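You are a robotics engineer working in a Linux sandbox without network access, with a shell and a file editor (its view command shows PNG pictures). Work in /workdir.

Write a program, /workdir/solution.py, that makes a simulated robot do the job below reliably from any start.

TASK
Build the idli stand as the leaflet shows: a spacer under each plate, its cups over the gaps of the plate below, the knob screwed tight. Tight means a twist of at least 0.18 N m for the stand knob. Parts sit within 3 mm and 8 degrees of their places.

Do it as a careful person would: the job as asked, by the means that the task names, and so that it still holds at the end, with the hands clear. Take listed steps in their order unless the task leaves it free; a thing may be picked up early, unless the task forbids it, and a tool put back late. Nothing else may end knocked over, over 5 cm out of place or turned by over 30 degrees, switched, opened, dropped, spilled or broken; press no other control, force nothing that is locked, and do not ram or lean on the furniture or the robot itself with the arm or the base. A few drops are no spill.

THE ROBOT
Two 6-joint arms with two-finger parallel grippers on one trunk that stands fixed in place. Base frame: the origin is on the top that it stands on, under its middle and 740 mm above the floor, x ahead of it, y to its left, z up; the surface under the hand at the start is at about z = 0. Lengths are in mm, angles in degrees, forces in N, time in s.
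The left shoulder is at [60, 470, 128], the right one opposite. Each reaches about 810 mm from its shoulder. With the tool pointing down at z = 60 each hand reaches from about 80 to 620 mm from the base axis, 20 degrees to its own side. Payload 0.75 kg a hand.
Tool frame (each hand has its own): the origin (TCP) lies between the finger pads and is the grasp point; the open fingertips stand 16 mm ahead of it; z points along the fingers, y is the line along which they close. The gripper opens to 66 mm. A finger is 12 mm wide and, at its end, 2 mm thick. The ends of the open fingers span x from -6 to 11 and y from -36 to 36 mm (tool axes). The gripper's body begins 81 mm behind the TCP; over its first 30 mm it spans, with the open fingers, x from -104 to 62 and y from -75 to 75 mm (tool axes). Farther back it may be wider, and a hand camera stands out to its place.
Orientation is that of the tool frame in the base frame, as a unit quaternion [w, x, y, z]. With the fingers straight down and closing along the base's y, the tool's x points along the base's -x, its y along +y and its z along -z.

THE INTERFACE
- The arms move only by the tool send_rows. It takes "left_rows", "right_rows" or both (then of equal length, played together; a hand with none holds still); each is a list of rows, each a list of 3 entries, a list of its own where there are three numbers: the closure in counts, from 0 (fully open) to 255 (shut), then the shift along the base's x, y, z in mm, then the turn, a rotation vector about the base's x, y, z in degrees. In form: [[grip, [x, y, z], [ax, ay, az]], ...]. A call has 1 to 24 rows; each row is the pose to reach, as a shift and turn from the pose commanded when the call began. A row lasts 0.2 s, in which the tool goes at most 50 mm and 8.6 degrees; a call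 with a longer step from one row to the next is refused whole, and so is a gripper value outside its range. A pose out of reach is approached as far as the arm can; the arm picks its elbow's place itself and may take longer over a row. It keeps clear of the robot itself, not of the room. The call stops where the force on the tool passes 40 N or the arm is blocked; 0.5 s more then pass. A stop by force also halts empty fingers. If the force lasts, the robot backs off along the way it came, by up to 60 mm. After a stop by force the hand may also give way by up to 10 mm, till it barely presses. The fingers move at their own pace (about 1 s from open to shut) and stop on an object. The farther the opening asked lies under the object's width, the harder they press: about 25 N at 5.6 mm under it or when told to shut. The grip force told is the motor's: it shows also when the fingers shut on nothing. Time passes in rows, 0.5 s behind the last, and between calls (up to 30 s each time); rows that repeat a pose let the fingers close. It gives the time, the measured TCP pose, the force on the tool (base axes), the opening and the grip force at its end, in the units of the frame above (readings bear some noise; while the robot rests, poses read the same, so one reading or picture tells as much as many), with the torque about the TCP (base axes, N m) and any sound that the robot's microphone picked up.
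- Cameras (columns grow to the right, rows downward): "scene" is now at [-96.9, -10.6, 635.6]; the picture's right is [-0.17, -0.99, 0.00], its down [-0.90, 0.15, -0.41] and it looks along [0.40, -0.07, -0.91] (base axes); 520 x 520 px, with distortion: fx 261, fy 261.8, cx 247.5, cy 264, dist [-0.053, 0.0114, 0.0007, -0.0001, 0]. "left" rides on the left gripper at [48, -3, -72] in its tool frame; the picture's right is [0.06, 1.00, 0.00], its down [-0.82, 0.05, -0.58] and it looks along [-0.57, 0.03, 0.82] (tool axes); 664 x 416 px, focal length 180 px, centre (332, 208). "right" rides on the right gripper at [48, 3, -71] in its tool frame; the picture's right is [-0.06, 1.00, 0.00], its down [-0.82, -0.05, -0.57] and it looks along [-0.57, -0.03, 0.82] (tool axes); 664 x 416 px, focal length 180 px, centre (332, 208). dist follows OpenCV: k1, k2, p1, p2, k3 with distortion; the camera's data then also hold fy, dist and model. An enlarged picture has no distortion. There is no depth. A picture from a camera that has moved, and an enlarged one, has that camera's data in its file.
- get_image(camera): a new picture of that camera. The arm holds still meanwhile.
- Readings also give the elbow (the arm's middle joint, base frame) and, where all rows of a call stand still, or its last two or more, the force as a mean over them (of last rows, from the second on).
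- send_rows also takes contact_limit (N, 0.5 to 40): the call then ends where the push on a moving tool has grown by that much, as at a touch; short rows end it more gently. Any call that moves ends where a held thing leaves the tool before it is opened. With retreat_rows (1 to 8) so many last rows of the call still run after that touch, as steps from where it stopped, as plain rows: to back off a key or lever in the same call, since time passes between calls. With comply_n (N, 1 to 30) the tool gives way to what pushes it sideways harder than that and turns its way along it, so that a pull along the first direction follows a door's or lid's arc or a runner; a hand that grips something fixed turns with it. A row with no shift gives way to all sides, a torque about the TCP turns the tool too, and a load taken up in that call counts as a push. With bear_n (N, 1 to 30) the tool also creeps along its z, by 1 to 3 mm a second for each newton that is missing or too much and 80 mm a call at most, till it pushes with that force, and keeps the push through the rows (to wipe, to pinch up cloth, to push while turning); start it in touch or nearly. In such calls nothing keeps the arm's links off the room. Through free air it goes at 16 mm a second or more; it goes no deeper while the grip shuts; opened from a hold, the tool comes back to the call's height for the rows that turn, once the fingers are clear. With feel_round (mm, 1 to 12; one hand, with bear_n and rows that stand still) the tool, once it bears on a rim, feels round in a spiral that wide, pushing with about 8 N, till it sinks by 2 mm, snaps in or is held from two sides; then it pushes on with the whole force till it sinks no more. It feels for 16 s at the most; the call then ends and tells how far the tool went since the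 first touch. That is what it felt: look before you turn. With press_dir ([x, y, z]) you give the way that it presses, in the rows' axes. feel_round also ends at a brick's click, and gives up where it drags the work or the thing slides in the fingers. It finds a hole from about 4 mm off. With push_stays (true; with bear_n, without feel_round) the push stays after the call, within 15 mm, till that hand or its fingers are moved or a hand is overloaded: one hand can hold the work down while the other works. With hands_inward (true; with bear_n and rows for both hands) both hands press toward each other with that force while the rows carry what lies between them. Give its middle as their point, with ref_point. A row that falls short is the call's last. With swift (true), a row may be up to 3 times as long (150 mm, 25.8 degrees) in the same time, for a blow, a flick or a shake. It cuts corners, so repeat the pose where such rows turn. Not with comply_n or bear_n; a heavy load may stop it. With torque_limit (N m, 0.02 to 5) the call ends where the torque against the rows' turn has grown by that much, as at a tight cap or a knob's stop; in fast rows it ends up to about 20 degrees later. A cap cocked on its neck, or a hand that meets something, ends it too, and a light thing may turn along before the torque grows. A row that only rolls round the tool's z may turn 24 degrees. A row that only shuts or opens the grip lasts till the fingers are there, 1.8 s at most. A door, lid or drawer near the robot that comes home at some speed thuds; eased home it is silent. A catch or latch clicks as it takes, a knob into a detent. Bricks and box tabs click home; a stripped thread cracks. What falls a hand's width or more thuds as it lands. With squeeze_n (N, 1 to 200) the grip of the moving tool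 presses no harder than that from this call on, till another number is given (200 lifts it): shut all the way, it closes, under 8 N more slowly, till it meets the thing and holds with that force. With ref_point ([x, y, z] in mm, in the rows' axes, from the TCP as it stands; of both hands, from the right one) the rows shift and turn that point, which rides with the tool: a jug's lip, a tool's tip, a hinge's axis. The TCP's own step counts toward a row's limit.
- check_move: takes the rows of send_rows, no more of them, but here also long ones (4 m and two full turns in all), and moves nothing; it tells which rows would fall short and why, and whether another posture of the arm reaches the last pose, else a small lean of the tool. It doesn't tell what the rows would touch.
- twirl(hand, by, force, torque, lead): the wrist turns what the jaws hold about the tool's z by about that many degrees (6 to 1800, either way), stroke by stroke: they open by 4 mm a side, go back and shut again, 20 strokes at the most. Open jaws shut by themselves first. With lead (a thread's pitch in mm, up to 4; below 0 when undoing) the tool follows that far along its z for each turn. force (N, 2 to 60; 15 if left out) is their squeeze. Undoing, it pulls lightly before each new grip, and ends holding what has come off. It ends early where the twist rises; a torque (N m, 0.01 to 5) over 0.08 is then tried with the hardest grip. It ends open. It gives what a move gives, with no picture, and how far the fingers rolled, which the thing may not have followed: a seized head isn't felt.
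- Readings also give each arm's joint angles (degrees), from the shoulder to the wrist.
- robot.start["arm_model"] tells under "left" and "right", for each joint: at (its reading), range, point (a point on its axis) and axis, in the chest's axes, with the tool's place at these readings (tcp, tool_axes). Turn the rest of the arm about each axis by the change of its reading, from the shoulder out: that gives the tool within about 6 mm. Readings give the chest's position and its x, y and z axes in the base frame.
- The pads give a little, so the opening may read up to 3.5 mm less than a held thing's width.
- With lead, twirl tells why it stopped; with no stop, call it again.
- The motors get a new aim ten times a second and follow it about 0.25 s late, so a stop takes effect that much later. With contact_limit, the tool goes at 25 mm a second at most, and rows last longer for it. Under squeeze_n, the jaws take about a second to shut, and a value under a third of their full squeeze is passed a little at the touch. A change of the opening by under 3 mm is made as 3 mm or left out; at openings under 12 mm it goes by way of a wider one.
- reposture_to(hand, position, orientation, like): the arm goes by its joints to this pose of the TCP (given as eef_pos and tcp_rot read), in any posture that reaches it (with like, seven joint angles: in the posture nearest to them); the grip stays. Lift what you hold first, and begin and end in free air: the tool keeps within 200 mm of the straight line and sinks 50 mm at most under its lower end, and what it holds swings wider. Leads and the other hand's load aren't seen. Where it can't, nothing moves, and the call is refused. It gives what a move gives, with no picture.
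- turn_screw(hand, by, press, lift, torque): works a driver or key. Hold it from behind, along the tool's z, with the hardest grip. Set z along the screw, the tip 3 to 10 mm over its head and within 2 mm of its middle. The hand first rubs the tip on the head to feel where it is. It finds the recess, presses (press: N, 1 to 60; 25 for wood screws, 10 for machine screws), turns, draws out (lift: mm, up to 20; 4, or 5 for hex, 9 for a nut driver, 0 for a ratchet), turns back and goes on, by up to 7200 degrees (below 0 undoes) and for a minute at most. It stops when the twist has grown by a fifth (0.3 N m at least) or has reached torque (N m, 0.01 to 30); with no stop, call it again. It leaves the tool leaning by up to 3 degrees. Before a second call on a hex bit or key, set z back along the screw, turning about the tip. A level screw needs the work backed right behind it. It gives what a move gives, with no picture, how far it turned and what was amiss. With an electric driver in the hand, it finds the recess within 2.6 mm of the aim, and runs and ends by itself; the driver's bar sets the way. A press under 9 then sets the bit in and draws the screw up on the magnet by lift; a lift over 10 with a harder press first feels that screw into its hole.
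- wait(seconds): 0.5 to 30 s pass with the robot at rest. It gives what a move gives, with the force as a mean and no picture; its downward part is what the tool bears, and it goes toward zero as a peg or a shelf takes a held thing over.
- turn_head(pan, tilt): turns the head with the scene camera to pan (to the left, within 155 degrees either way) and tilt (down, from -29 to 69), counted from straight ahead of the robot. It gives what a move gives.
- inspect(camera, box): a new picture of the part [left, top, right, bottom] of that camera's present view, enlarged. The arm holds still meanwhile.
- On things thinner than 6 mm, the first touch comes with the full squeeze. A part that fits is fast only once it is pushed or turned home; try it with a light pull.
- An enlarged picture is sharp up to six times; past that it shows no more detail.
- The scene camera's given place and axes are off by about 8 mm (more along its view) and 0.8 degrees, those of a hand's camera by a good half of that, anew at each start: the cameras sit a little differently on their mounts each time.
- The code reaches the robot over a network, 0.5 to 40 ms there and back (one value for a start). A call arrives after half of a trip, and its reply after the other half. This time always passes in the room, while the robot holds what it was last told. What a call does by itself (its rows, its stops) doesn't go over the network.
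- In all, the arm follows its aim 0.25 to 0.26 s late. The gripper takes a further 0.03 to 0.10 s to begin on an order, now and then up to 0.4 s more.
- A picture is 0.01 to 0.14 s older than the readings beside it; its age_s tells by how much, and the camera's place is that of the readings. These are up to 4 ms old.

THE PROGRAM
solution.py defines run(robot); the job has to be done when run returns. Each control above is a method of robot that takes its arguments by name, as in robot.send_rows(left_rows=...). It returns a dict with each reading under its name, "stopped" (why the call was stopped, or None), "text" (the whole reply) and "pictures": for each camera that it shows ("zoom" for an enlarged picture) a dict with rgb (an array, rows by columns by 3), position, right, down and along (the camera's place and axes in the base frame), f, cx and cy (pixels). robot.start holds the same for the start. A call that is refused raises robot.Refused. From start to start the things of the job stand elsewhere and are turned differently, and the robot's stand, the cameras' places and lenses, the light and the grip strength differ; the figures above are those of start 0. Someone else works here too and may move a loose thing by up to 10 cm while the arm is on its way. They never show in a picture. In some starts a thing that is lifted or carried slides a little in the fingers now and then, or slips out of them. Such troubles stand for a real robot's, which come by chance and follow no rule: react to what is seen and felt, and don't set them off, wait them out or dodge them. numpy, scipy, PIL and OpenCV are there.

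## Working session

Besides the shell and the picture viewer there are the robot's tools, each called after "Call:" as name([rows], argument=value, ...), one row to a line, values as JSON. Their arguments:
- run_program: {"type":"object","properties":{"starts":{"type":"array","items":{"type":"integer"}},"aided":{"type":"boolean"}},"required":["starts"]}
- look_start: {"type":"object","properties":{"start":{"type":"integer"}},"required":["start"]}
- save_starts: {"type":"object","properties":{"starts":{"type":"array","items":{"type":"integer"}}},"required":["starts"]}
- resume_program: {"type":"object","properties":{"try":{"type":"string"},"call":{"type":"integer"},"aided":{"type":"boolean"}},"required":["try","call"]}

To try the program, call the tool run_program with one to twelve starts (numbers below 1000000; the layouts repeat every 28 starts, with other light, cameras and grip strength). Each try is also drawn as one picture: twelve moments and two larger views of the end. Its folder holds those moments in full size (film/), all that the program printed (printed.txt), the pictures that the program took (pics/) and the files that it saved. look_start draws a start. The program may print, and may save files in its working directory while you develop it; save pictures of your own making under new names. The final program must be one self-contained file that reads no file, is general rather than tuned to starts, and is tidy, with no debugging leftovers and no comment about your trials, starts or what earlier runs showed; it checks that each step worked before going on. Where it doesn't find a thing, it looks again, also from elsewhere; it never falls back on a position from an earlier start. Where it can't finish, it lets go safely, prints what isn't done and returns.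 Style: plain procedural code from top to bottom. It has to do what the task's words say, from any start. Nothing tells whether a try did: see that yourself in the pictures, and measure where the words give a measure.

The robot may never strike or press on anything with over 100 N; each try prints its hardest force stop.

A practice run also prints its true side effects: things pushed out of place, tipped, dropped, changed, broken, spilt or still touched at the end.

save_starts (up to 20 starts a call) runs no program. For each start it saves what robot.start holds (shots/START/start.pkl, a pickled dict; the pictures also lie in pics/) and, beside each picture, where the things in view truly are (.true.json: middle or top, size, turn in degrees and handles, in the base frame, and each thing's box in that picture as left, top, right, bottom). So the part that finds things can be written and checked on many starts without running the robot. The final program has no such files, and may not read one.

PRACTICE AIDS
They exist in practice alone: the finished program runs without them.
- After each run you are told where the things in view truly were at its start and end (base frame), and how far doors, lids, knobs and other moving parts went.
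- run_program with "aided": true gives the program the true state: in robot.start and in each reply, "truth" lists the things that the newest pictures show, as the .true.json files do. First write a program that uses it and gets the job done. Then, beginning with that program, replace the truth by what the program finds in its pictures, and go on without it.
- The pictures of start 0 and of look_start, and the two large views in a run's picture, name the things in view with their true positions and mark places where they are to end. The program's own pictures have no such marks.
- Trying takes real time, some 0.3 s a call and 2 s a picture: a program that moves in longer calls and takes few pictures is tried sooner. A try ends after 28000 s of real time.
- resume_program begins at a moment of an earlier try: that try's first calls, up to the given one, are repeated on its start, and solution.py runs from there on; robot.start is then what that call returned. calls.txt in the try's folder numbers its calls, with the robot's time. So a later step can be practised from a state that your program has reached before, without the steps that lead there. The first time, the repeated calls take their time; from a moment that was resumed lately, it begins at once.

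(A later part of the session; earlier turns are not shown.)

View /workdir/pics/a.png

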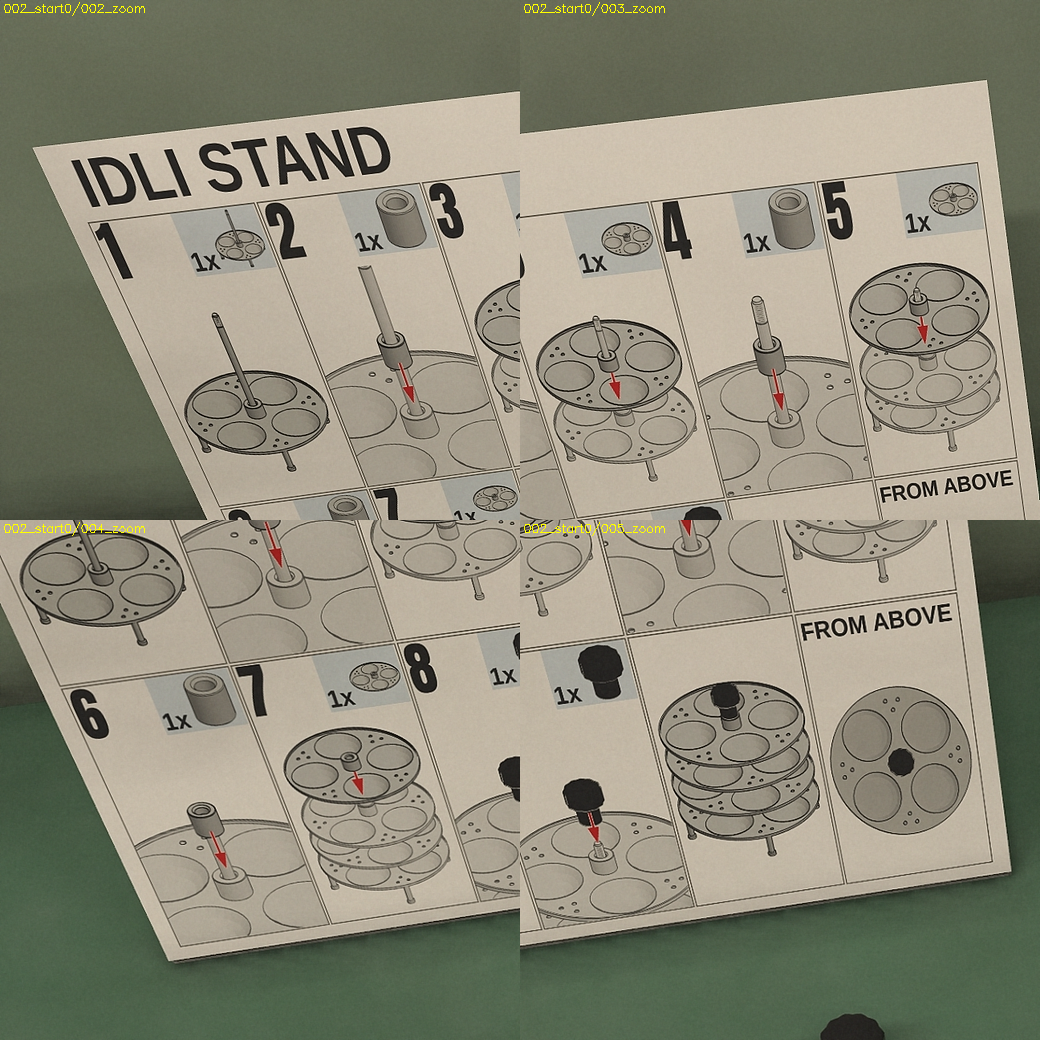

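View /workdir/pics/b.png

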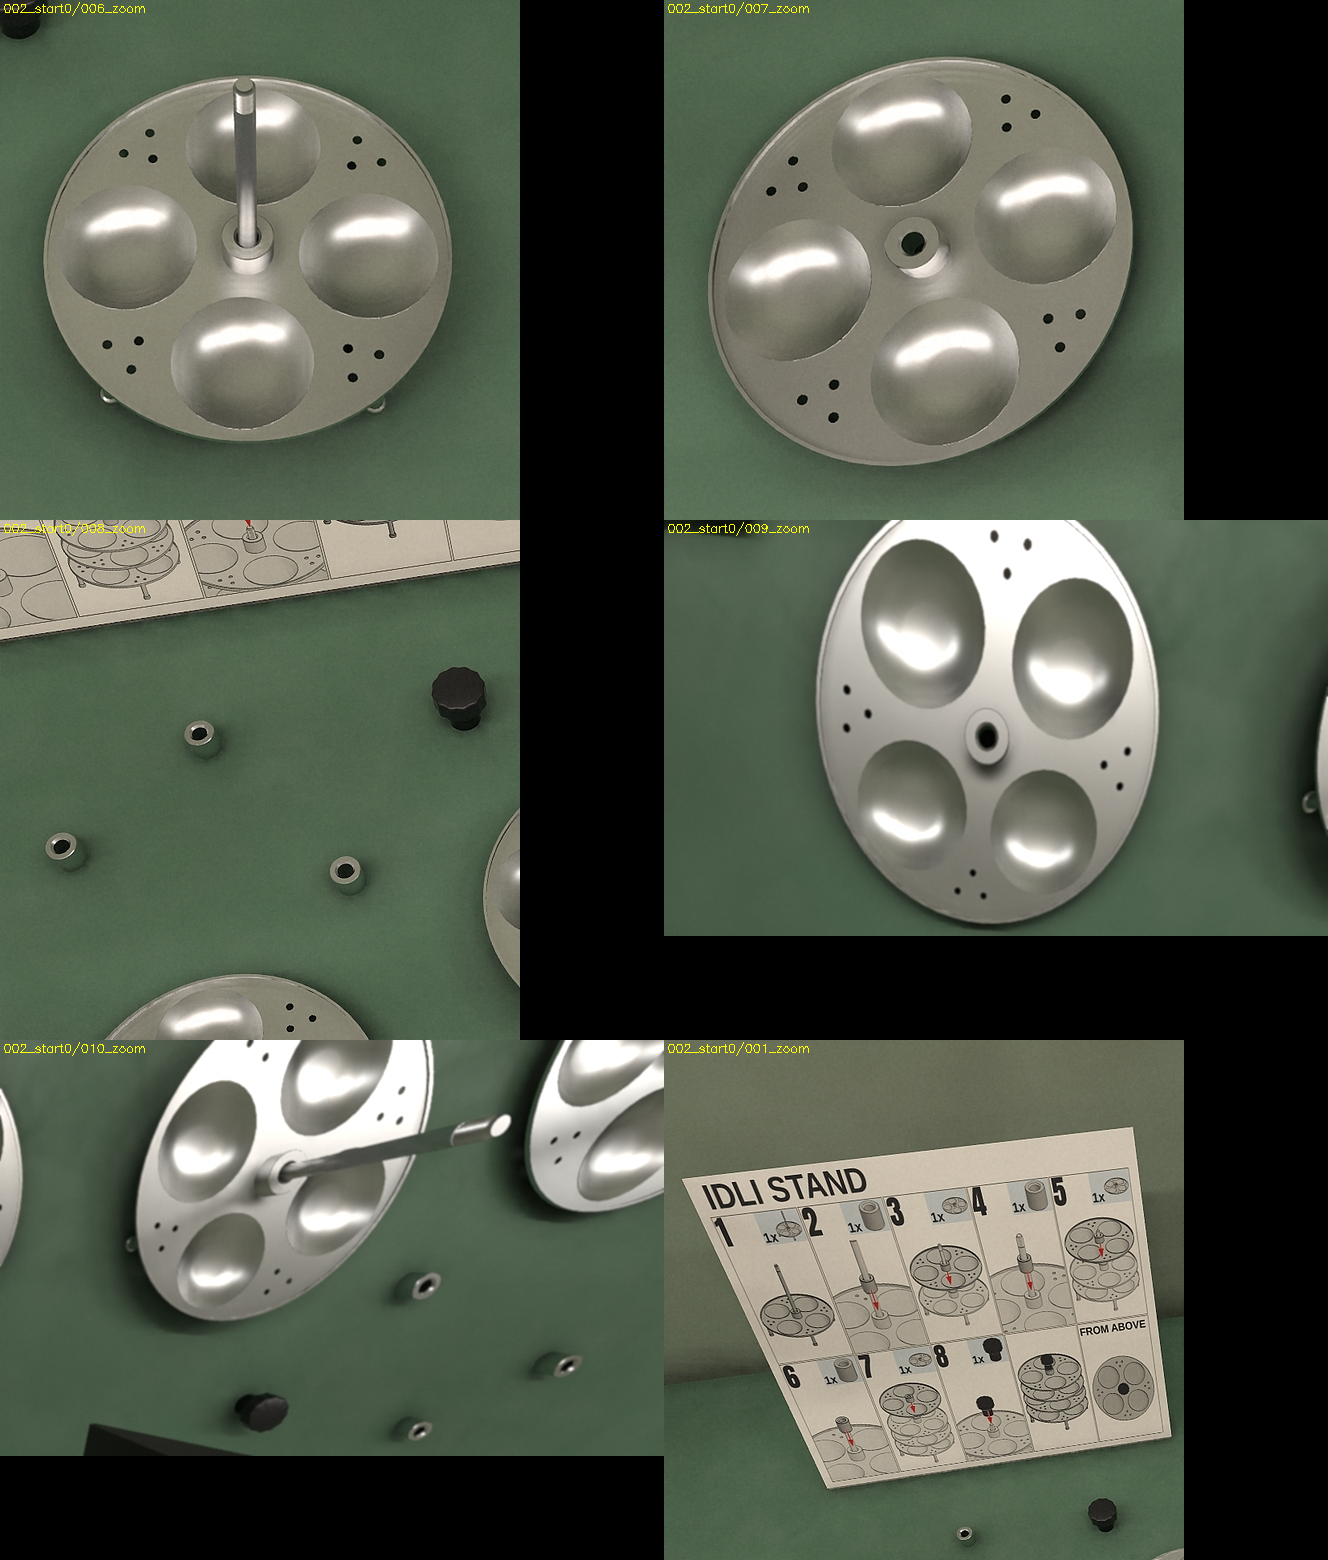

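View /workdir/pics/c.png

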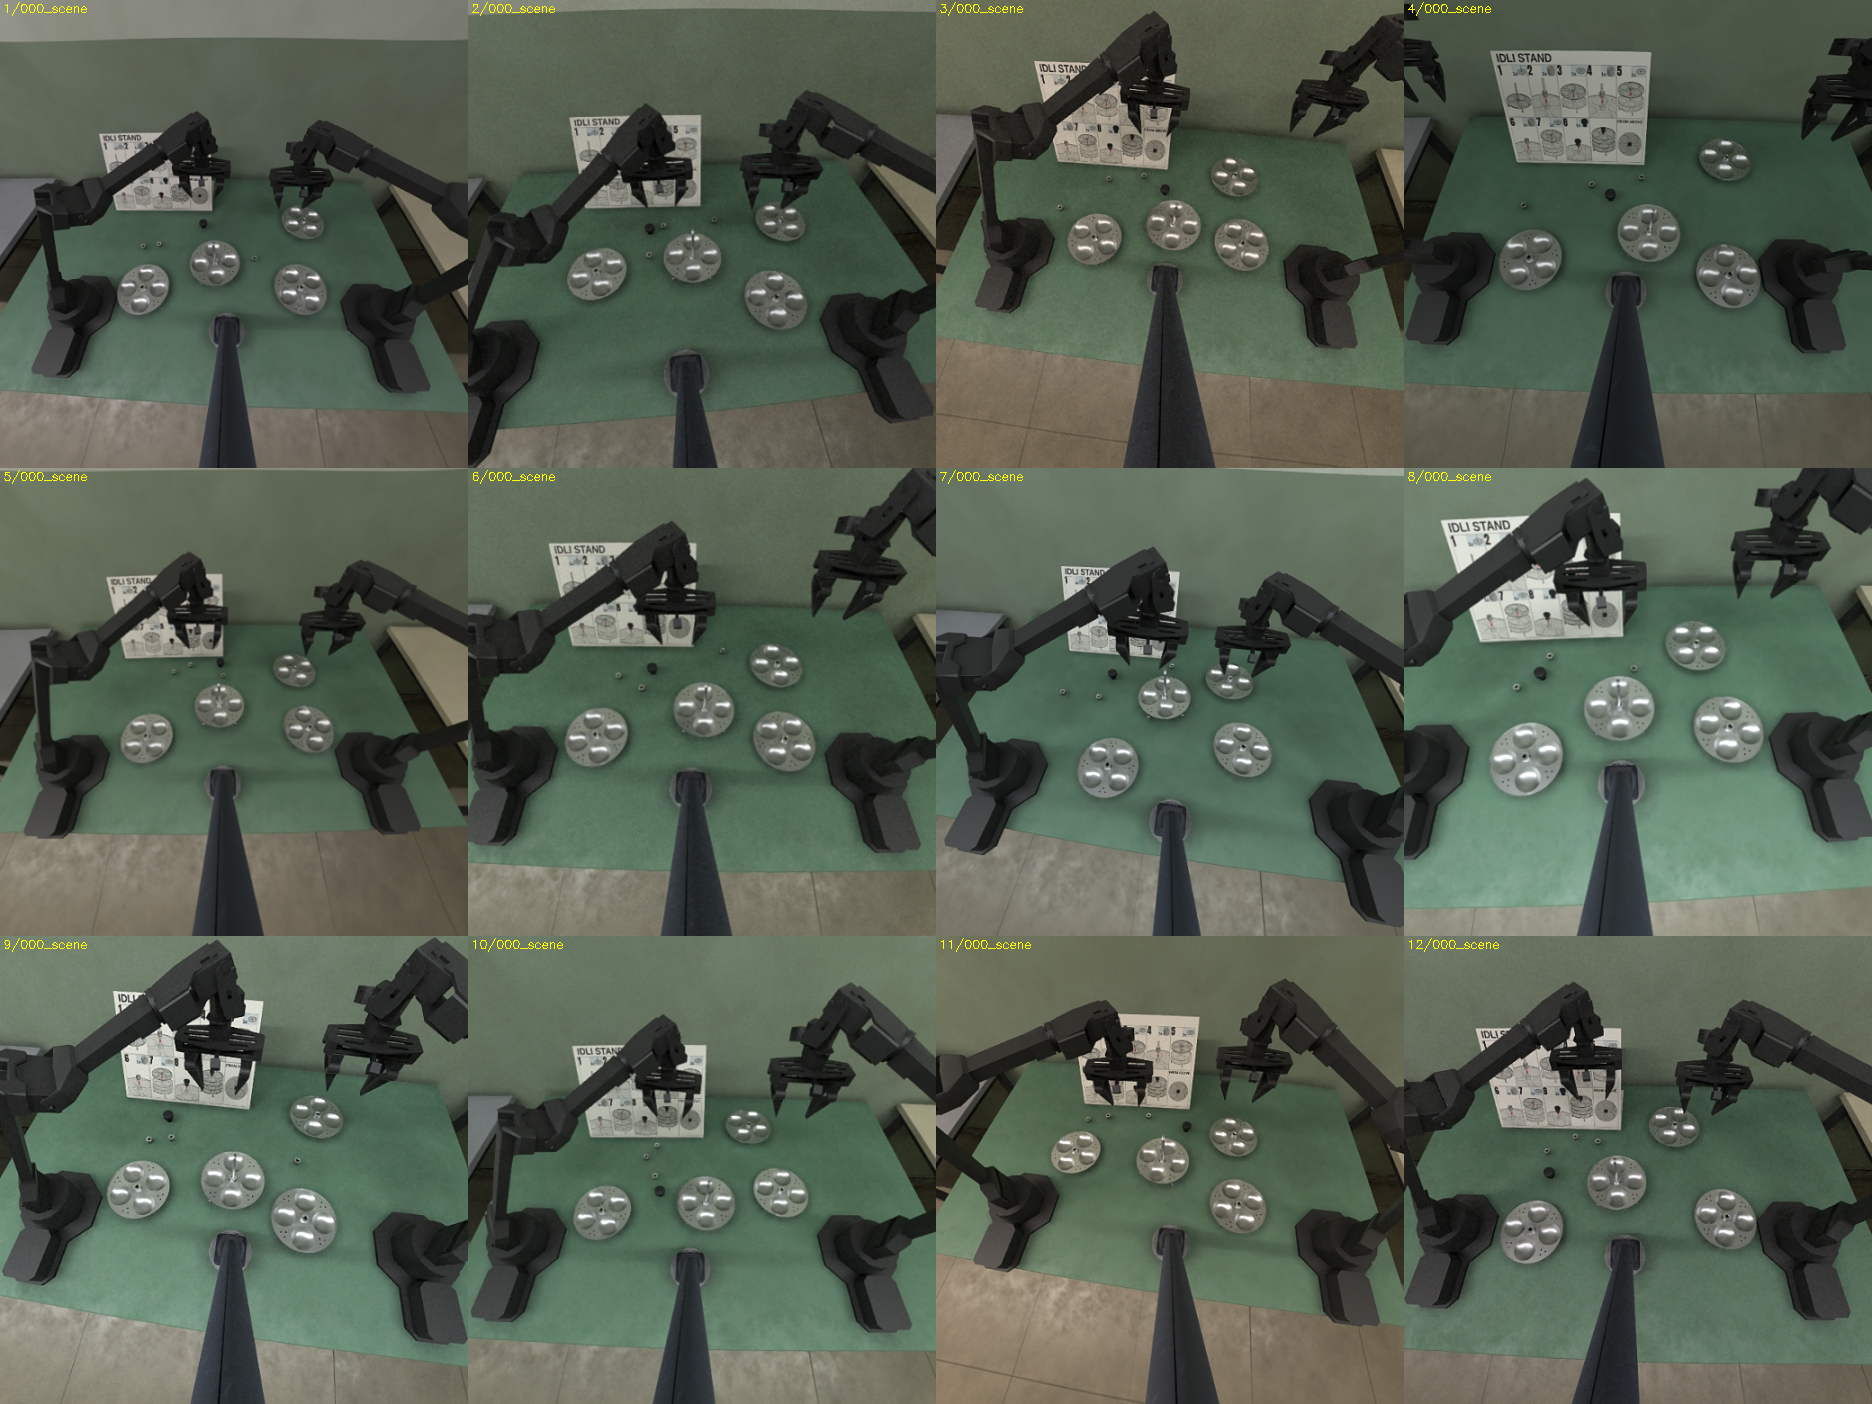

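```bash
cd /workdir; python3 - <<'E'
import json,pickle,numpy as np
for s in range(14):
    st=pickle.load(open(f'shots/{s}/start.pkl','rb'))
    t=json.load(open(f'shots/{s}/pics/000_scene.true.json'))['things']
    print(s, 'L',st['left_eef_pos'],'R',st['right_eef_pos'],'head',st['head pan, tilt'],'cam',st['pictures']['scene']['position'], st['pictures']['scene']['f'], st['pictures']['scene']['rgb'].shape, st['pictures']['left']['f'],st['pictures']['left']['rgb'].shape, st['arm_model']['left']['point'][1],st['chest position'])
    print('    ',' | '.join(f"{x['name'].split()[-1]} {[int(v) for v in x['centre']]} {int(x['yaw'])}" for x in t), set(tuple(x['size']) for x in t))
E
cat runs/002_start0/calls.txt
```

```text
0 L [396.4, 468.9, 302.8] R [305.7, -285.7, 309.7] head [-9.5, 65.8] cam [-96.9 -10.6 635.6] 261.0 (520, 520, 3) 179.8 (416, 664, 3) [60.0, 470.0, 0.0] [-0.1, 0.1, 128.0]
     base [202, -70, 79] -103 | spacer [364, 172, 8] -82 | plate [115, 168, 13] 97 | spacer [300, 254, 8] 66 | plate [232, -314, 13] -140 | spacer [254, 93, 8] -25 | plate [511, -255, 13] -75 | knob [356, 13, 17] -24 | leaflet [564, 126, 133] -90 {(420.0, 193.0, 265.0), (172.0, 172.0, 159.0), (172.0, 172.0, 26.0), (32.0, 32.0, 33.0), (18.0, 18.0, 16.0)}
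1 L [343.5, 78.4, 232.9] R [308.0, -172.1, 234.7] head [2.1, 57.2] cam [-84.6   2.8 646.1] 220.2 (520, 520, 3) 179.8 (416, 664, 3) [60.0, 470.0, 0.0] [-0.0, 0.1, 127.9]
     base [221, 47, 79] -79 | spacer [286, 324, 8] 26 | plate [125, 282, 13] -87 | spacer [297, 264, 8] -17 | plate [142, -241, 13] 121 | spacer [248, -93, 8] 36 | plate [422, -300, 13] 27 | knob [392, 104, 17] 46 | leaflet [569, 287, 133] -89 {(420.0, 193.0, 265.0), (172.0, 172.0, 159.0), (172.0, 172.0, 26.0), (32.0, 32.0, 33.0), (18.0, 18.0, 16.0)}
2 L [350.8, 40.8, 233.1] R [288.8, -204.7, 275.1] head [-5.4, 53.4] cam [-80.3  -7.6 651.3] 271.0 (520, 520, 3) 179.8 (416, 664, 3) [60.0, 470.0, 0.0] [-0.2, -0.1, 128.0]
     base [311, -41, 79] -94 | spacer [337, 90, 8] 118 | plate [289, 244, 13] 22 | spacer [451, 44, 8] -27 | plate [168, -260, 13] -103 | spacer [463, -130, 8] -44 | plate [442, -359, 13] 119 | knob [435, 89, 17] 90 | leaflet [649, 114, 133] -93 {(420.0, 193.0, 265.0), (172.0, 172.0, 159.0), (172.0, 172.0, 26.0), (32.0, 32.0, 33.0), (18.0, 18.0, 16.0)}
3 L [346.8, 64.9, 233.0] R [402.5, -336.8, 235.3] head [5.3, 68.8] cam [-100.5    5.5  632.4] 227.9 (520, 520, 3) 179.8 (416, 664, 3) [60.0, 470.0, 0.0] [0.1, 0.1, 128.1]
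     base [179, -11, 79] -92 | spacer [342, 232, 8] -155 | plate [114, 234, 13] 65 | spacer [369, 109, 8] 134 | plate [142, -232, 13] 119 | spacer [210, 376, 8] -102 | plate [401, -218, 13] -164 | knob [310, 27, 17] 164 | leaflet [506, 237, 133] -90 {(420.0, 193.0, 265.0), (172.0, 172.0, 159.0), (172.0, 172.0, 26.0), (32.0, 32.0, 33.0), (18.0, 18.0, 16.0)}
4 L [395.6, 469.8, 271.3] R [293.7, -401.8, 278.4] head [1.7, 68.0] cam [-99.2   1.7 633.2] 271.7 (520, 520, 3) 179.8 (416, 664, 3) [60.0, 470.0, 0.0] [0.1, -0.1, 128.0]
     base [166, -59, 79] -90 | spacer [252, 312, 8] -165 | plate [88, 263, 13] -30 | spacer [330, 113, 8] -6 | plate [54, -272, 13] -176 | spacer [360, -40, 8] -121 | plate [442, -317, 13] 170 | knob [288, 53, 17] -167 | leaflet [514, 159, 133] -90 {(420.0, 193.0, 265.0), (172.0, 172.0, 159.0), (172.0, 172.0, 26.0), (32.0, 32.0, 33.0), (18.0, 18.0, 16.0)}
5 L [347.3, 59.5, 232.7] R [318.6, -270.7, 235.9] head [-0.4, 60.0] cam [-8.810e+01 -4.000e-01  6.425e+02] 221.2 (520, 520, 3) 179.8 (416, 664, 3) [60.0, 470.0, 0.0] [-0.2, -0.1, 128.0]
     base [264, 9, 79] -89 | spacer [429, 193, 8] -126 | plate [152, 252, 13] 132 | spacer [467, 129, 8] 162 | plate [179, -295, 13] 100 | spacer [409, -6, 8] -125 | plate [437, -294, 13] 108 | knob [469, 5, 17] 141 | leaflet [615, 205, 133] -89 {(420.0, 193.0, 265.0), (172.0, 172.0, 159.0), (172.0, 172.0, 26.0), (32.0, 32.0, 33.0), (18.0, 18.0, 16.0)}
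6 L [286.3, 32.2, 234.4] R [309.5, -282.2, 310.4] head [0.5, 61.6] cam [-9.030e+01  5.000e-01  6.404e+02] 268.8 (520, 520, 3) 179.8 (416, 664, 3) [60.0, 470.0, 0.0] [0.2, 0.2, 128.1]
     base [220, -33, 79] -89 | spacer [296, 155, 8] 173 | plate [138, 263, 13] 110 | spacer [339, 233, 8] -142 | plate [137, -256, 13] -125 | spacer [448, -98, 8] -142 | plate [395, -272, 13] 96 | knob [362, 128, 17] -12 | leaflet [564, 208, 133] -90 {(420.0, 193.0, 265.0), (172.0, 172.0, 159.0), (172.0, 172.0, 26.0), (32.0, 32.0, 33.0), (18.0, 18.0, 16.0)}
7 L [275.4, 88.3, 278.4] R [328.2, -126.9, 233.6] head [6.9, 56.1] cam [-83.8   9.3 647.5] 247.9 (520, 520, 3) 179.8 (416, 664, 3) [60.0, 470.0, 0.0] [-0.1, -0.0, 128.0]
     base [369, 60, 79] -78 | spacer [351, 284, 8] 156 | plate [120, 189, 13] -133 | spacer [354, 417, 8] 108 | plate [226, -192, 13] -93 | spacer [529, 50, 8] -2 | plate [488, -164, 13] -15 | knob [451, 259, 17] -171 {(18.0, 18.0, 16.0), (172.0, 172.0, 159.0), (172.0, 172.0, 26.0), (32.0, 32.0, 33.0)}
8 L [287.4, 25.2, 233.3] R [314.2, -275.5, 266.0] head [-2.2, 64.8] cam [-94.7  -2.5 636.7] 296.1 (520, 520, 3) 179.8 (416, 664, 3) [60.0, 470.0, 0.0] [0.1, 0.1, 127.9]
     base [185, 0, 79] -90 | spacer [260, 269, 8] -107 | plate [71, 222, 13] -170 | spacer [355, 190, 8] -132 | plate [127, -267, 13] -17 | spacer [306, -43, 8] -176 | plate [380, -223, 13] 46 | knob [294, 207, 17] -177 | leaflet [519, 194, 133] -90 {(420.0, 193.0, 265.0), (172.0, 172.0, 159.0), (172.0, 172.0, 26.0), (32.0, 32.0, 33.0), (18.0, 18.0, 16.0)}
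9 L [282.7, 60.4, 274.5] R [298.3, -190.5, 294.9] head [7.4, 64.0] cam [-94.    8.6 637.6] 272.6 (520, 520, 3) 179.8 (416, 664, 3) [60.0, 470.0, 0.0] [0.1, -0.1, 128.0]
     base [191, 16, 79] -88 | spacer [297, 284, 8] -133 | plate [137, 271, 13] 32 | spacer [314, 218, 8] 175 | plate [110, -182, 13] -94 | spacer [283, -165, 8] -41 | plate [459, -228, 13] 78 | knob [387, 243, 17] -22 | leaflet [559, 200, 133] -90 {(420.0, 193.0, 265.0), (172.0, 172.0, 159.0), (172.0, 172.0, 26.0), (32.0, 32.0, 33.0), (18.0, 18.0, 16.0)}
10 L [347.9, 57.4, 233.2] R [284.2, -211.8, 309.9] head [1.3, 58.6] cam [-86.3   1.7 644.3] 253.0 (520, 520, 3) 179.8 (416, 664, 3) [60.0, 470.0, 0.0] [0.0, -0.1, 128.1]
     base [188, -42, 79] -88 | spacer [283, 122, 8] -93 | plate [156, 269, 13] 33 | spacer [409, 129, 8] -77 | plate [238, -281, 13] -105 | spacer [359, 162, 8] 1 | plate [512, -206, 13] 153 | knob [224, 100, 17] 57 | leaflet [550, 175, 133] -89 {(420.0, 193.0, 265.0), (172.0, 172.0, 159.0), (172.0, 172.0, 26.0), (32.0, 32.0, 33.0), (18.0, 18.0, 16.0)}
11 L [310.1, 170.4, 234.9] R [331.7, -119.1, 263.1] head [8.0, 63.5] cam [-93.4   9.3 638.2] 236.7 (520, 520, 3) 179.8 (416, 664, 3) [60.0, 470.0, 0.0] [0.1, 0.1, 127.9]
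     base [260, 55, 79] -104 | spacer [410, 359, 8] 12 | plate [264, 361, 13] 159 | spacer [456, 134, 8] -46 | plate [143, -193, 13] -158 | spacer [436, 287, 8] -115 | plate [403, -184, 13] 105 | knob [416, -13, 17] 59 | leaflet [601, 196, 133] -87 {(420.0, 193.0, 265.0), (172.0, 172.0, 159.0), (172.0, 172.0, 26.0), (32.0, 32.0, 33.0), (18.0, 18.0, 16.0)}
12 L [342.8, 82.7, 233.2] R [307.8, -173.2, 235.1] head [1.6, 62.0] cam [-90.8   2.  640. ] 259.1 (520, 520, 3) 179.8 (416, 664, 3) [60.0, 470.0, 0.0] [-0.0, 0.0, 128.1]
     base [206, 31, 79] -86 | spacer [358, 101, 8] -10 | plate [61, 258, 13] 80 | spacer [377, 179, 8] 42 | plate [110, -276, 13] -101 | spacer [318, 263, 8] 117 | plate [429, -153, 13] -115 | knob [234, 238, 17] -37 | leaflet [513, 237, 133] -91 {(420.0, 193.0, 265.0), (172.0, 172.0, 159.0), (172.0, 172.0, 26.0), (32.0, 32.0, 33.0), (18.0, 18.0, 16.0)}
13 L [340.1, 96.0, 261.6] R [317.5, -152.9, 234.0] head [6.1, 52.2] cam [-79.1   8.5 652.9] 229.6 (520, 520, 3) 179.8 (416, 664, 3) [60.0, 470.0, 0.0] [0.2, -0.1, 128.1]
     base [355, 26, 79] -86 | spacer [475, 16, 8] -122 | plate [286, 353, 13] 14 | spacer [241, 180, 8] -59 | plate [286, -252, 13] -108 | spacer [494, 284, 8] 15 | plate [567, -205, 13] 120 | knob [502, 229, 17] -2 | leaflet [649, 273, 133] -92 {(420.0, 193.0, 265.0), (172.0, 172.0, 159.0), (172.0, 172.0, 26.0), (32.0, 32.0, 33.0), (18.0, 18.0, 16.0)}
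1 0.0 s inspect
2 0.1 s inspect
3 0.1 s inspect
4 0.1 s inspect
5 0.2 s inspect
6 0.2 s inspect
7 0.2 s inspect
8 0.3 s inspect
9 0.3 s inspect
10 0.3 s inspect
```

View /workdir/runs/002_start0/film.png

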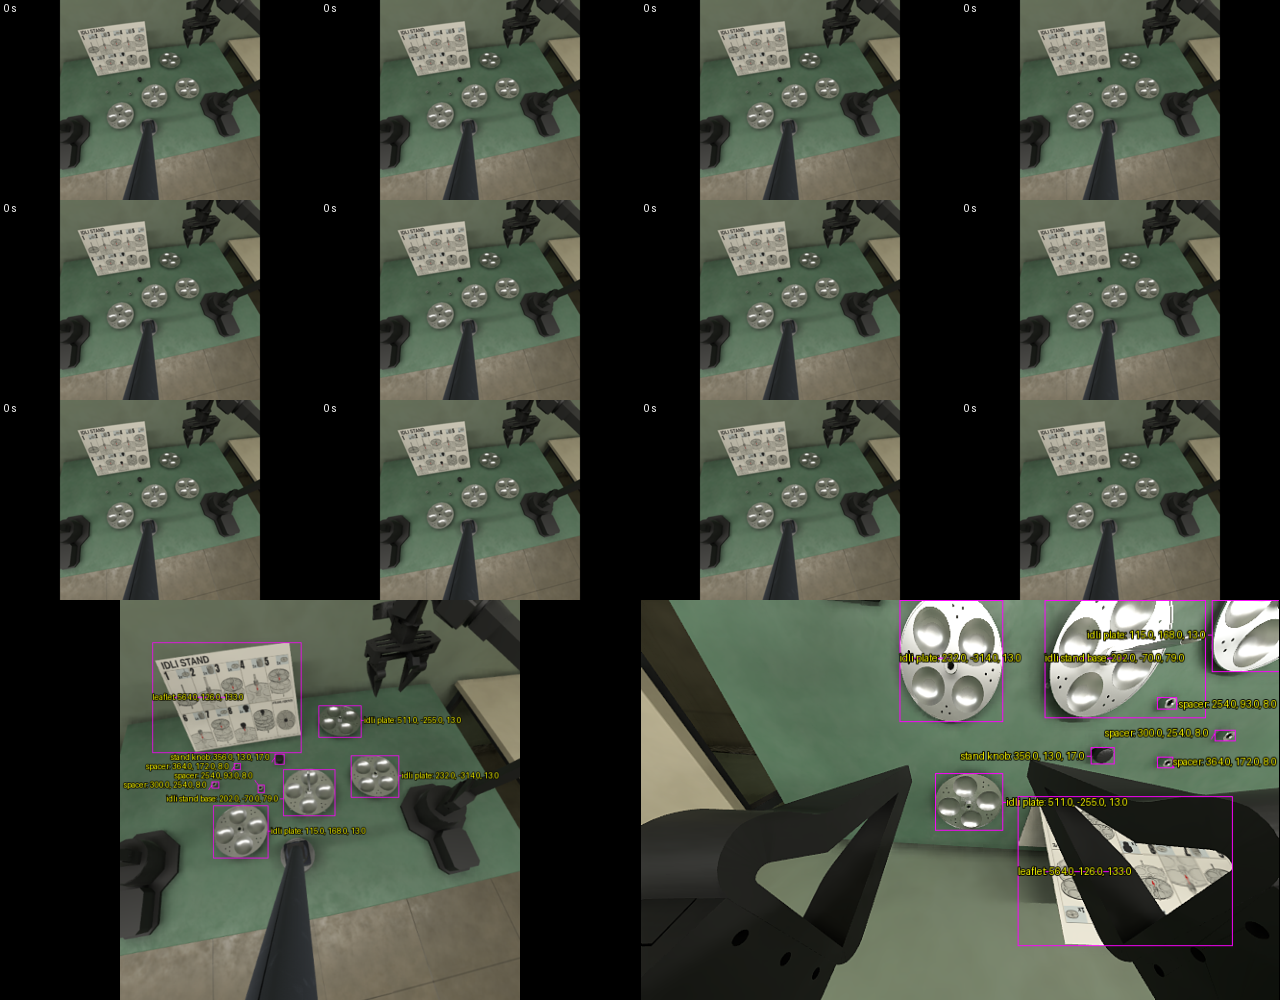

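```bash
cd /workdir; cat > solution.py <<'E'
import pickle, time, numpy as np
from scipy.spatial.transform import Rotation as Rot
def run(robot):
    s=robot.start
    p0=np.array(s['right_eef_pos'])
    t=time.time()
    r=robot.send_rows(right_rows=[[0,[-10*i,25*i,-10*i],[0,0,0]] for i in range(1,9)])
    print(r['text']); print(r.keys(), r['pictures'].keys(), time.time()-t)
    c=p0+[-80,200,-80]
    def step(d,n=1,hold=0):
        nonlocal c
        t=time.time()
        r=robot.send_rows(right_rows=[[0,list(np.array(d)*(i+1)/n),[0,0,0]] for i in range(n)]+[[0,list(d),[0,0,0]]]*hold)
        c=c+d
        print(d, r['time'], r['right_eef_pos'], np.round(r['right_eef_pos']-c,1), r['right_tcp_rot'], r['right_force'], r['right_joint angles'], list(r['pictures']), round(time.time()-t,2))
    step([0,0,0])
    for ax in range(3):
        for sg in (1,-1):
            for k in range(6):
                d=[0,0,0]; d[ax]=sg*1.5
                step(d)
    r=robot.wait(seconds=3); print(r['text'])
    r=robot.check_move(right_rows=[[0,[0,0,0],[0,0,170]]]); print(r)
    t=time.time(); r=robot.get_image(camera='right'); print(r['text'], time.time()-t)
    t=time.time(); r=robot.inspect(camera='right',box=[232,108,432,308]); print(r['text'], time.time()-t)
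E
```

```text
(no output)
```

Call:
run_program(starts=[0])

```text
start 0: the program ran to its end; ended at 33 s after 42 calls; force stops 0; side effects: none; picture: runs/003_start0/film.png
truly, at the start (base frame, mm): idli stand base middle [202.0, -70.0, 79.0], turned -103.0 degrees; spacer middle [364.0, 172.0, 8.0], turned -82.0 degrees; idli plate middle [115.0, 168.0, 13.0], turned 97.0 degrees; spacer middle [300.0, 254.0, 8.0], turned 66.0 degrees; idli plate middle [232.0, -314.0, 13.0], turned -140.0 degrees; spacer middle [254.0, 93.0, 8.0], turned -25.0 degrees; idli plate middle [511.0, -255.0, 13.0], turned -75.0 degrees; stand knob middle [356.0, 13.0, 17.0], turned -24.0 degrees; leaflet middle [564.0, 126.0, 133.0], turned -90.0 degrees
truly, at the end (base frame, mm): idli stand base middle [202.0, -70.0, 79.0], turned -103.0 degrees; spacer middle [364.0, 172.0, 8.0], turned -82.0 degrees; idli plate middle [115.0, 168.0, 13.0], turned 97.0 degrees; spacer middle [300.0, 254.0, 8.0], turned 66.0 degrees; idli plate middle [232.0, -314.0, 13.0], turned -140.0 degrees; spacer middle [254.0, 93.0, 8.0], turned -25.0 degrees; idli plate middle [511.0, -255.0, 13.0], turned -75.0 degrees; stand knob middle [356.0, 13.0, 17.0], turned -24.0 degrees; leaflet middle [564.0, 126.0, 133.0], turned -90.0 degrees
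, 0, 1.5] 22.7 [223.4, -86.1, 223.1] [ -2.3  -0.4 -11.1] [-0.009, 0.002, 1.0, -0.021] [-0.6, 1.1, -1.3] [66.9, 13.2, 0.0, 73.7, 0.1, 95.7, 67.1] [] 0.45
[0, 0, 1.5] 23.4 [223.6, -86.6, 223.9] [ -2.1  -0.9 -11.8] [-0.01, 0.002, 1.0, -0.021] [-0.7, -0.1, -1.9] [66.9, 13.2, 0.0, 73.5, 0.1, 95.9, 67.1] [] 0.45
[0, 0, 1.5] 24.2 [223.6, -86.4, 225.1] [ -2.1  -0.7 -12.1] [-0.009, 0.002, 1.0, -0.02] [-0.3, 0.5, -1.1] [66.9, 13.2, 0.0, 73.3, 0.1, 96.1, 67.1] [] 0.44
[0, 0, 1.5] 24.9 [223.8, -85.9, 228.8] [-1.9 -0.2 -9.9] [-0.008, 0.003, 1.0, -0.018] [-1.1, -0.3, -1.0] [66.9, 13.2, 0.0, 72.6, 0.1, 96.5, 67.1] [] 0.46
[0, 0, -1.5] 25.6 [224.0, -85.5, 229.1] [-1.7  0.2 -8.1] [-0.008, 0.002, 1.0, -0.017] [0.3, 0.4, -0.4] [66.9, 13.2, 0.0, 72.5, 0.1, 96.5, 67.1] [] 0.45
[0, 0, -1.5] 26.4 [224.6, -84.4, 229.4] [-1.1  1.3 -6.3] [-0.006, 0.003, 1.0, -0.015] [1.0, 0.8, -0.2] [66.9, 13.2, 0.0, 72.5, 0.1, 96.1, 67.1] [] 0.98
[0, 0, -1.5] 27.1 [224.7, -83.8, 229.3] [-1.   1.9 -4.9] [-0.005, 0.003, 1.0, -0.013] [0.9, 3.0, 0.6] [66.9, 13.2, 0.0, 72.6, 0.1, 95.9, 67.1] [] 0.46
[0, 0, -1.5] 27.8 [224.8, -84.1, 227.7] [-0.9  1.6 -5. ] [-0.006, 0.002, 1.0, -0.013] [1.1, 2.6, 1.5] [66.9, 13.2, 0.0, 72.9, 0.1, 95.7, 67.1] [] 0.52
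[0, 0, -1.5] 28.6 [224.4, -84.1, 225.6] [-1.3  1.6 -5.6] [-0.006, 0.003, 1.0, -0.014] [0.6, 2.0, 1.1] [66.9, 13.1, 0.0, 73.3, 0.1, 95.3, 67.1] [] 0.5
[0, 0, -1.5] 29.3 [224.7, -84.4, 223.8] [-1.   1.3 -5.9] [-0.006, 0.003, 1.0, -0.015] [2.0, 2.0, 1.5] [66.9, 13.1, 0.0, 73.6, 0.1, 95.1, 67.1] [] 0.46
time: 32.8
left_eef_pos: [396.6, 468.9, 303.1]
left_tcp_rot: [-0.011, -0.001, 1.0, -0.001]
left_force: [-0.1, 0.1, 0.1]
left_mean force: [-0.33, -0.04, -0.08]
left_moment: [0.01, -0.03, -0.03]
left_gripper_width: 65.9
left_gripper_force: 0.1
left_joint angles: [0.2, -1.8, 0.0, 77.8, 0.1, 105.4, 0.3]
left_elbow: [110.3, 470.0, 429.9]
right_eef_pos: [224.8, -84.6, 223.8]
right_tcp_rot: [-0.006, 0.003, 1.0, -0.014]
right_force: [0.0, 1.8, 0.8]
right_mean force: [0.95, 2.35, 0.95]
right_moment: [-0.01, 0.0, -0.03]
right_gripper_width: 65.9
right_gripper_force: 0.0
right_joint angles: [66.8, 13.1, 0.0, 73.7, 0.1, 95.0, 67.1]
right_elbow: [109.0, -353.9, 407.0]
chest position: [-0.1, 0.1, 128.0]
chest axes: [[1.0, 0.0, 0.0], [0.0, 1.0, 0.0], [0.0, 0.0, 1.0]]
head pan, tilt: [-9.5, 65.8]
{'stopped': None, 'text': 'every row is in reach', 'every row is in reach': '', 'pictures': {}}
taken 0.5396318435668945
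2.08 times; it has an f, cx and cy of its own 0.5098860263824463
```

```bash
cd /workdir; d=$(ls -d runs/* | tail -1); cat $d/printed.txt | cut -c1-600; ls $d/pics
```

```text
time: 2.1
left_eef_pos: [396.3, 468.5, 302.9]
left_tcp_rot: [-0.011, -0.001, 1.0, 0.0]
left_force: [-1.1, -0.2, 0.0]
left_moment: [0.01, -0.02, 0.03]
left_gripper_width: 65.9
left_gripper_force: 0.1
left_joint angles: [0.2, -1.9, 0.0, 77.9, 0.0, 105.3, 0.3]
left_elbow: [110.3, 470.0, 429.9]
right_eef_pos: [225.1, -91.3, 227.6]
right_tcp_rot: [-0.006, 0.001, 1.0, -0.013]
right_force: [-0.8, -3.3, -1.9]
right_moment: [-0.06, 0.04, 0.01]
right_gripper_width: 65.9
right_gripper_force: 0.1
right_joint angles: [66.4, 11.7, 0.0, 74.9, 0.1, 95.0, 66.4]
right_elbow: [108.1, -361.0, 409.9]
right joints allow a turn about the tool's z of: [100.0, -240.0]
chest position: [-0.1, 0.1, 128.0]
chest axes: [[1.0, 0.0, 0.0], [0.0, 1.0, 0.0], [0.0, 0.0, 1.0]]
head pan, tilt: [-9.5, 65.8]
dict_keys(['stopped', 'text', 'time', 'left_eef_pos', 'left_tcp_rot', 'left_force', 'left_moment', 'left_gripper_width', 'left_gripper_force', 'left_joint angles', 'left_elbow', 'right_eef_pos', 'right_tcp_rot', 'right_force', 'right_moment', 'right_gripper_width', 'right_gripper_force', 'right_joint angles', 'right_elbow', "right joints allow a turn about the tool's z of", 'chest position', 'chest axes', 'head pan, tilt', 'pictures']) dict_keys([]) 1.3001530170440674
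[0, 0, 0] 2.9 [225.4, -90.5, 227.4] [-0.3 -4.8 -2.3] [-0.006, 0.001, 1.0, -0.012] [-1.2, -2.9, -1.1] [66.4, 11.9, 0.0, 74.7, 0.1, 95.0, 66.5] [] 0.44
[1.5, 0, 0] 3.6 [225.4, -90.4, 227.5] [-1.8 -4.7 -2.2] [-0.006, 0.001, 1.0, -0.012] [-1.5, -2.2, -1.2] [66.4, 11.9, 0.0, 74.7, 0.1, 95.0, 66.5] [] 0.46
[1.5, 0, 0] 4.3 [225.6, -89.4, 226.7] [-3.1 -3.7 -3. ] [-0.006, 0.001, 1.0, -0.012] [-1.4, -3.1, -0.9] [66.4, 12.1, 0.0, 74.6, 0.1, 94.9, 66.5] [] 0.46
[1.5, 0, 0] 5.1 [226.2, -88.7, 226.8] [-4.  -3.  -2.9] [-0.006, 0.001, 1.0, -0.012] [-1.4, -3.3, -2.0] [66.4, 12.2, 0.0, 74.4, 0.1, 94.9, 66.5] [] 0.46
[1.5, 0, 0] 5.8 [228.7, -87.5, 226.8] [-3.  -1.8 -2.9] [-0.005, 0.002, 1.0, -0.011] [-1.5, -2.3, -0.8] [66.2, 12.6, 0.0, 73.9, 0.1, 94.9, 66.4] [] 1.05
[1.5, 0, 0] 6.5 [229.9, -87.6, 226.6] [-3.3 -1.9 -3.1] [-0.005, 0.002, 1.0, -0.011] [-1.3, -1.9, -1.4] [66.0, 12.7, 0.0, 73.7, 0.1, 95.0, 66.3] [] 0.45
[1.5, 0, 0] 7.3 [231.0, -87.5, 226.6] [-3.7 -1.8 -3.1] [-0.005, 0.002, 1.0, -0.011] [-0.8, -1.8, -1.8] [65.9, 12.8, 0.0, 73.6, 0.1, 95.0, 66.1] [] 0.46
[-1.5, 0, 0] 8.0 [231.1, -87.4, 226.7] [-2.1 -1.7 -3. ] [-0.005, 0.002, 1.0, -0.011] [-1.0, -2.3, -0.8] [65.8, 12.8, 0.0, 73.6, 0.1, 95.0, 66.1] [] 0.46
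[-1.5, 0, 0] 8.8 [231.1, -87.4, 226.7] [-0.6 -1.7 -3. ] [-0.005, 0.003, 1.0, -0.01] [-0.5, -0.5, 0.1] [65.8, 12.8, 0.0, 73.6, 0.1, 95.0, 66.1] [] 0.45
[-1.5, 0, 0] 9.5 [230.6, -87.1, 226.7] [ 0.4 -1.4 -3. ] [-0.005, 0.002, 1.0, -0.01] [0.2, -0.2, 0.6] [65.9, 12.8, 0.0, 73.6, 0.1, 95.0, 66.1] [] 0.48
[-1.5, 0, 0] 10.2 [229.2, -86.6, 226.6] [ 0.5 -0.9 -3.1] [-0.005, 0.002, 1.0, -0.01] [0.0, 0.1, 0.7] [66.1, 12.8, 0.0, 73.6, 0.1, 95.0, 66.3] [] 0.5
[-1.5, 0, 0] 11.0 [228.3, -85.9, 226.5] [ 1.1 -0.2 -3.2] [-0.005, 0.002, 1.0, -0.01] [1.0, 1.2, 0.8] [66.3, 12.8, 0.0, 73.6, 0.1, 94.9, 66.5] [] 1.05
[-1.5, 0, 0] 11.7 [227.4, -86.1, 225.2] [ 1.7 -0.4 -4.5] [-0.005, 0.002, 1.0, -0.011] [1.4, 2.1, 1.9] [66.4, 12.8, 0.0, 73.9, 0.1, 94.8, 66.6] [] 0.47
[0, 1.5, 0] 12.4 [226.0, -85.6, 225.4] [ 0.3 -1.4 -4.3] [-0.005, 0.002, 1.0, -0.011] [0.6, -0.2, 0.2] [66.6, 12.8, 0.0, 73.9, 0.1, 94.8, 66.8] [] 0.49
[0, 1.5, 0] 13.2 [225.7, -86.1, 225.9] [ 0.  -3.4 -3.8] [-0.006, 0.001, 1.0, -0.013] [-0.6, -2.1, -1.6] [66.6, 12.8, 0.0, 73.8, 0.1, 95.1, 66.8] [] 0.46
[0, 1.5, 0] 13.9 [226.0, -85.1, 227.6] [ 0.3 -3.9 -2.1] [-0.005, 0.003, 1.0, -0.011] [-0.5, -2.5, -0.4] [66.6, 12.8, 0.0, 73.3, 0.1, 95.3, 66.8] [] 0.45
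[0, 1.5, 0] 14.6 [224.9, -84.7, 227.0] [-0.8 -5.  -2.7] [-0.005, 0.002, 1.0, -0.012] [-0.2, -2.3, -0.8] [66.8, 13.0, 0.0, 73.3, 0.1, 95.3, 67.0] [] 0.45
[0, 1.5, 0] 15.4 [225.8, -82.0, 227.2] [ 0.1 -3.8 -2.5] [-0.005, 0.003, 1.0, -0.011] [-1.0, -3.2, -0.8] [66.8, 13.4, 0.0, 72.6, 0.1, 95.4, 67.1] [] 0.45
[0, 1.5, 0] 16.1 [226.4, -80.0, 226.0] [ 0.7 -3.3 -3.7] [-0.005, 0.003, 1.0, -0.011] [-0.5, -2.1, -1.7] [66.9, 13.9, 0.0, 72.2, 0.1, 95.4, 67.1] [] 0.99
[0, -1.5, 0] 16.8 [226.3, -80.0, 226.1] [ 0.6 -1.8 -3.6] [-0.005, 0.003, 1.0, -0.011] [-0.3, -1.0, -0.8] [66.9, 13.9, 0.0, 72.1, 0.1, 95.5, 67.1] [] 0.46
[0, -1.5, 0] 17.6 [226.4, -79.7, 225.6] [ 0.7 -0.  -4.1] [-0.005, 0.003, 1.0, -0.011] [0.4, 2.0, 0.5] [66.9, 13.9, 0.0, 72.2, 0.1, 95.3, 67.1] [] 0.44
[0, -1.5, 0] 18.3 [226.2, -79.9, 225.0] [ 0.5  1.3 -4.7] [-0.005, 0.003, 1.0, -0.011] [1.5, 0.9, 1.2] [66.9, 13.9, 0.0, 72.3, 0.1, 95.3, 67.1] [] 0.45
[0, -1.5, 0] 19.0 [225.8, -80.9, 223.8] [ 0.1  1.8 -5.9] [-0.006, 0.002, 1.0, -0.014] [0.7, 2.2, 1.4] [66.9, 13.9, 0.0, 72.7, 0.1, 95.3, 67.1] [] 0.45
[0, -1.5, 0] 19.8 [225.4, -82.1, 223.0] [-0.3  2.1 -6.7] [-0.007, 0.002, 1.0, -0.016] [1.6, 2.7, 0.8] [66.9, 13.7, 0.0, 73.0, 0.1, 95.3, 67.1] [] 0.45
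[0, -1.5, 0] 20.5 [224.6, -83.7, 222.9] [-1.1  2.  -6.8] [-0.007, 0.002, 1.0, -0.015] [0.7, 3.1, 0.8] [66.9, 13.3, 0.0, 73.6, 0.1, 95.0, 67.1] [] 0.45
[0, 0, 1.5] 21.2 [224.4, -84.3, 222.8] [-1.3  1.4 -8.4] [-0.007, 0.002, 1.0, -0.017] [0.6, 1.5, 0.1] [66.9, 13.3, 0.0, 73.7, 0.1, 95.1, 67.1] [] 0.99
[0, 0, 1.5] 22.0 [224.2, -85.0, 222.7] [ -1.5   0.7 -10. ] [-0.008, 0.002, 1.0, -0.018] [0.4, 1.3, -0.5] [66.9, 13.3, 0.0, 73.7, 0.1, 95.4, 67.1] [] 0.45
[0, 0, 1.5] 22.7 [223.4, -86.1, 223.1] [ -2.3  -0.4 -11.1] [-0.009, 0.002, 1.0, -0.021] [-0.6, 1.1, -1.3] [66.9, 13.2, 0.0, 73.7, 0.1, 95.7, 67.1] [] 0.45
[0, 0, 1.5] 23.4 [223.6, -86.6, 223.9] [ -2.1  -0.9 -11.8] [-0.01, 0.002, 1.0, -0.021] [-0.7, -0.1, -1.9] [66.9, 13.2, 0.0, 73.5, 0.1, 95.9, 67.1] [] 0.45
[0, 0, 1.5] 24.2 [223.6, -86.4, 225.1] [ -2.1  -0.7 -12.1] [-0.009, 0.002, 1.0, -0.02] [-0.3, 0.5, -1.1] [66.9, 13.2, 0.0, 73.3, 0.1, 96.1, 67.1] [] 0.44
[0, 0, 1.5] 24.9 [223.8, -85.9, 228.8] [-1.9 -0.2 -9.9] [-0.008, 0.003, 1.0, -0.018] [-1.1, -0.3, -1.0] [66.9, 13.2, 0.0, 72.6, 0.1, 96.5, 67.1] [] 0.46
[0, 0, -1.5] 25.6 [224.0, -85.5, 229.1] [-1.7  0.2 -8.1] [-0.008, 0.002, 1.0, -0.017] [0.3, 0.4, -0.4] [66.9, 13.2, 0.0, 72.5, 0.1, 96.5, 67.1] [] 0.45
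[0, 0, -1.5] 26.4 [224.6, -84.4, 229.4] [-1.1  1.3 -6.3] [-0.006, 0.003, 1.0, -0.015] [1.0, 0.8, -0.2] [66.9, 13.2, 0.0, 72.5, 0.1, 96.1, 67.1] [] 0.98
[0, 0, -1.5] 27.1 [224.7, -83.8, 229.3] [-1.   1.9 -4.9] [-0.005, 0.003, 1.0, -0.013] [0.9, 3.0, 0.6] [66.9, 13.2, 0.0, 72.6, 0.1, 95.9, 67.1] [] 0.46
[0, 0, -1.5] 27.8 [224.8, -84.1, 227.7] [-0.9  1.6 -5. ] [-0.006, 0.002, 1.0, -0.013] [1.1, 2.6, 1.5] [66.9, 13.2, 0.0, 72.9, 0.1, 95.7, 67.1] [] 0.52
[0, 0, -1.5] 28.6 [224.4, -84.1, 225.6] [-1.3  1.6 -5.6] [-0.006, 0.003, 1.0, -0.014] [0.6, 2.0, 1.1] [66.9, 13.1, 0.0, 73.3, 0.1, 95.3, 67.1] [] 0.5
[0, 0, -1.5] 29.3 [224.7, -84.4, 223.8] [-1.   1.3 -5.9] [-0.006, 0.003, 1.0, -0.015] [2.0, 2.0, 1.5] [66.9, 13.1, 0.0, 73.6, 0.1, 95.1, 67.1] [] 0.46
time: 32.8
left_eef_pos: [396.6, 468.9, 303.1]
left_tcp_rot: [-0.011, -0.001, 1.0, -0.001]
left_force: [-0.1, 0.1, 0.1]
left_mean force: [-0.33, -0.04, -0.08]
left_moment: [0.01, -0.03, -0.03]
left_gripper_width: 65.9
left_gripper_force: 0.1
left_joint angles: [0.2, -1.8, 0.0, 77.8, 0.1, 105.4, 0.3]
left_elbow: [110.3, 470.0, 429.9]
right_eef_pos: [224.8, -84.6, 223.8]
right_tcp_rot: [-0.006, 0.003, 1.0, -0.014]
right_force: [0.0, 1.8, 0.8]
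right_mean force: [0.95, 2.35, 0.95]
right_moment: [-0.01, 0.0, -0.03]
right_gripper_width: 65.9
right_gripper_force: 0.0
right_joint angles: [66.8, 13.1, 0.0, 73.7, 0.1, 95.0, 67.1]
right_elbow: [109.0, -353.9, 407.0]
chest position: [-0.1, 0.1, 128.0]
chest axes: [[1.0, 0.0, 0.0], [0.0, 1.0, 0.0], [0.0, 0.0, 1.0]]
head pan, tilt: [-9.5, 65.8]
{'stopped': None, 'text': 'every row is in reach', 'every row is in reach': '', 'pictures': {}}
taken 0.5396318435668945
2.08 times; it has an f, cx and cy of its own 0.5098860263824463
000_left.json
000_left.png
000_right.json
000_right.png
000_scene.json
000_scene.png
047_right.json
047_right.png
048_zoom.json
048_zoom.png
```

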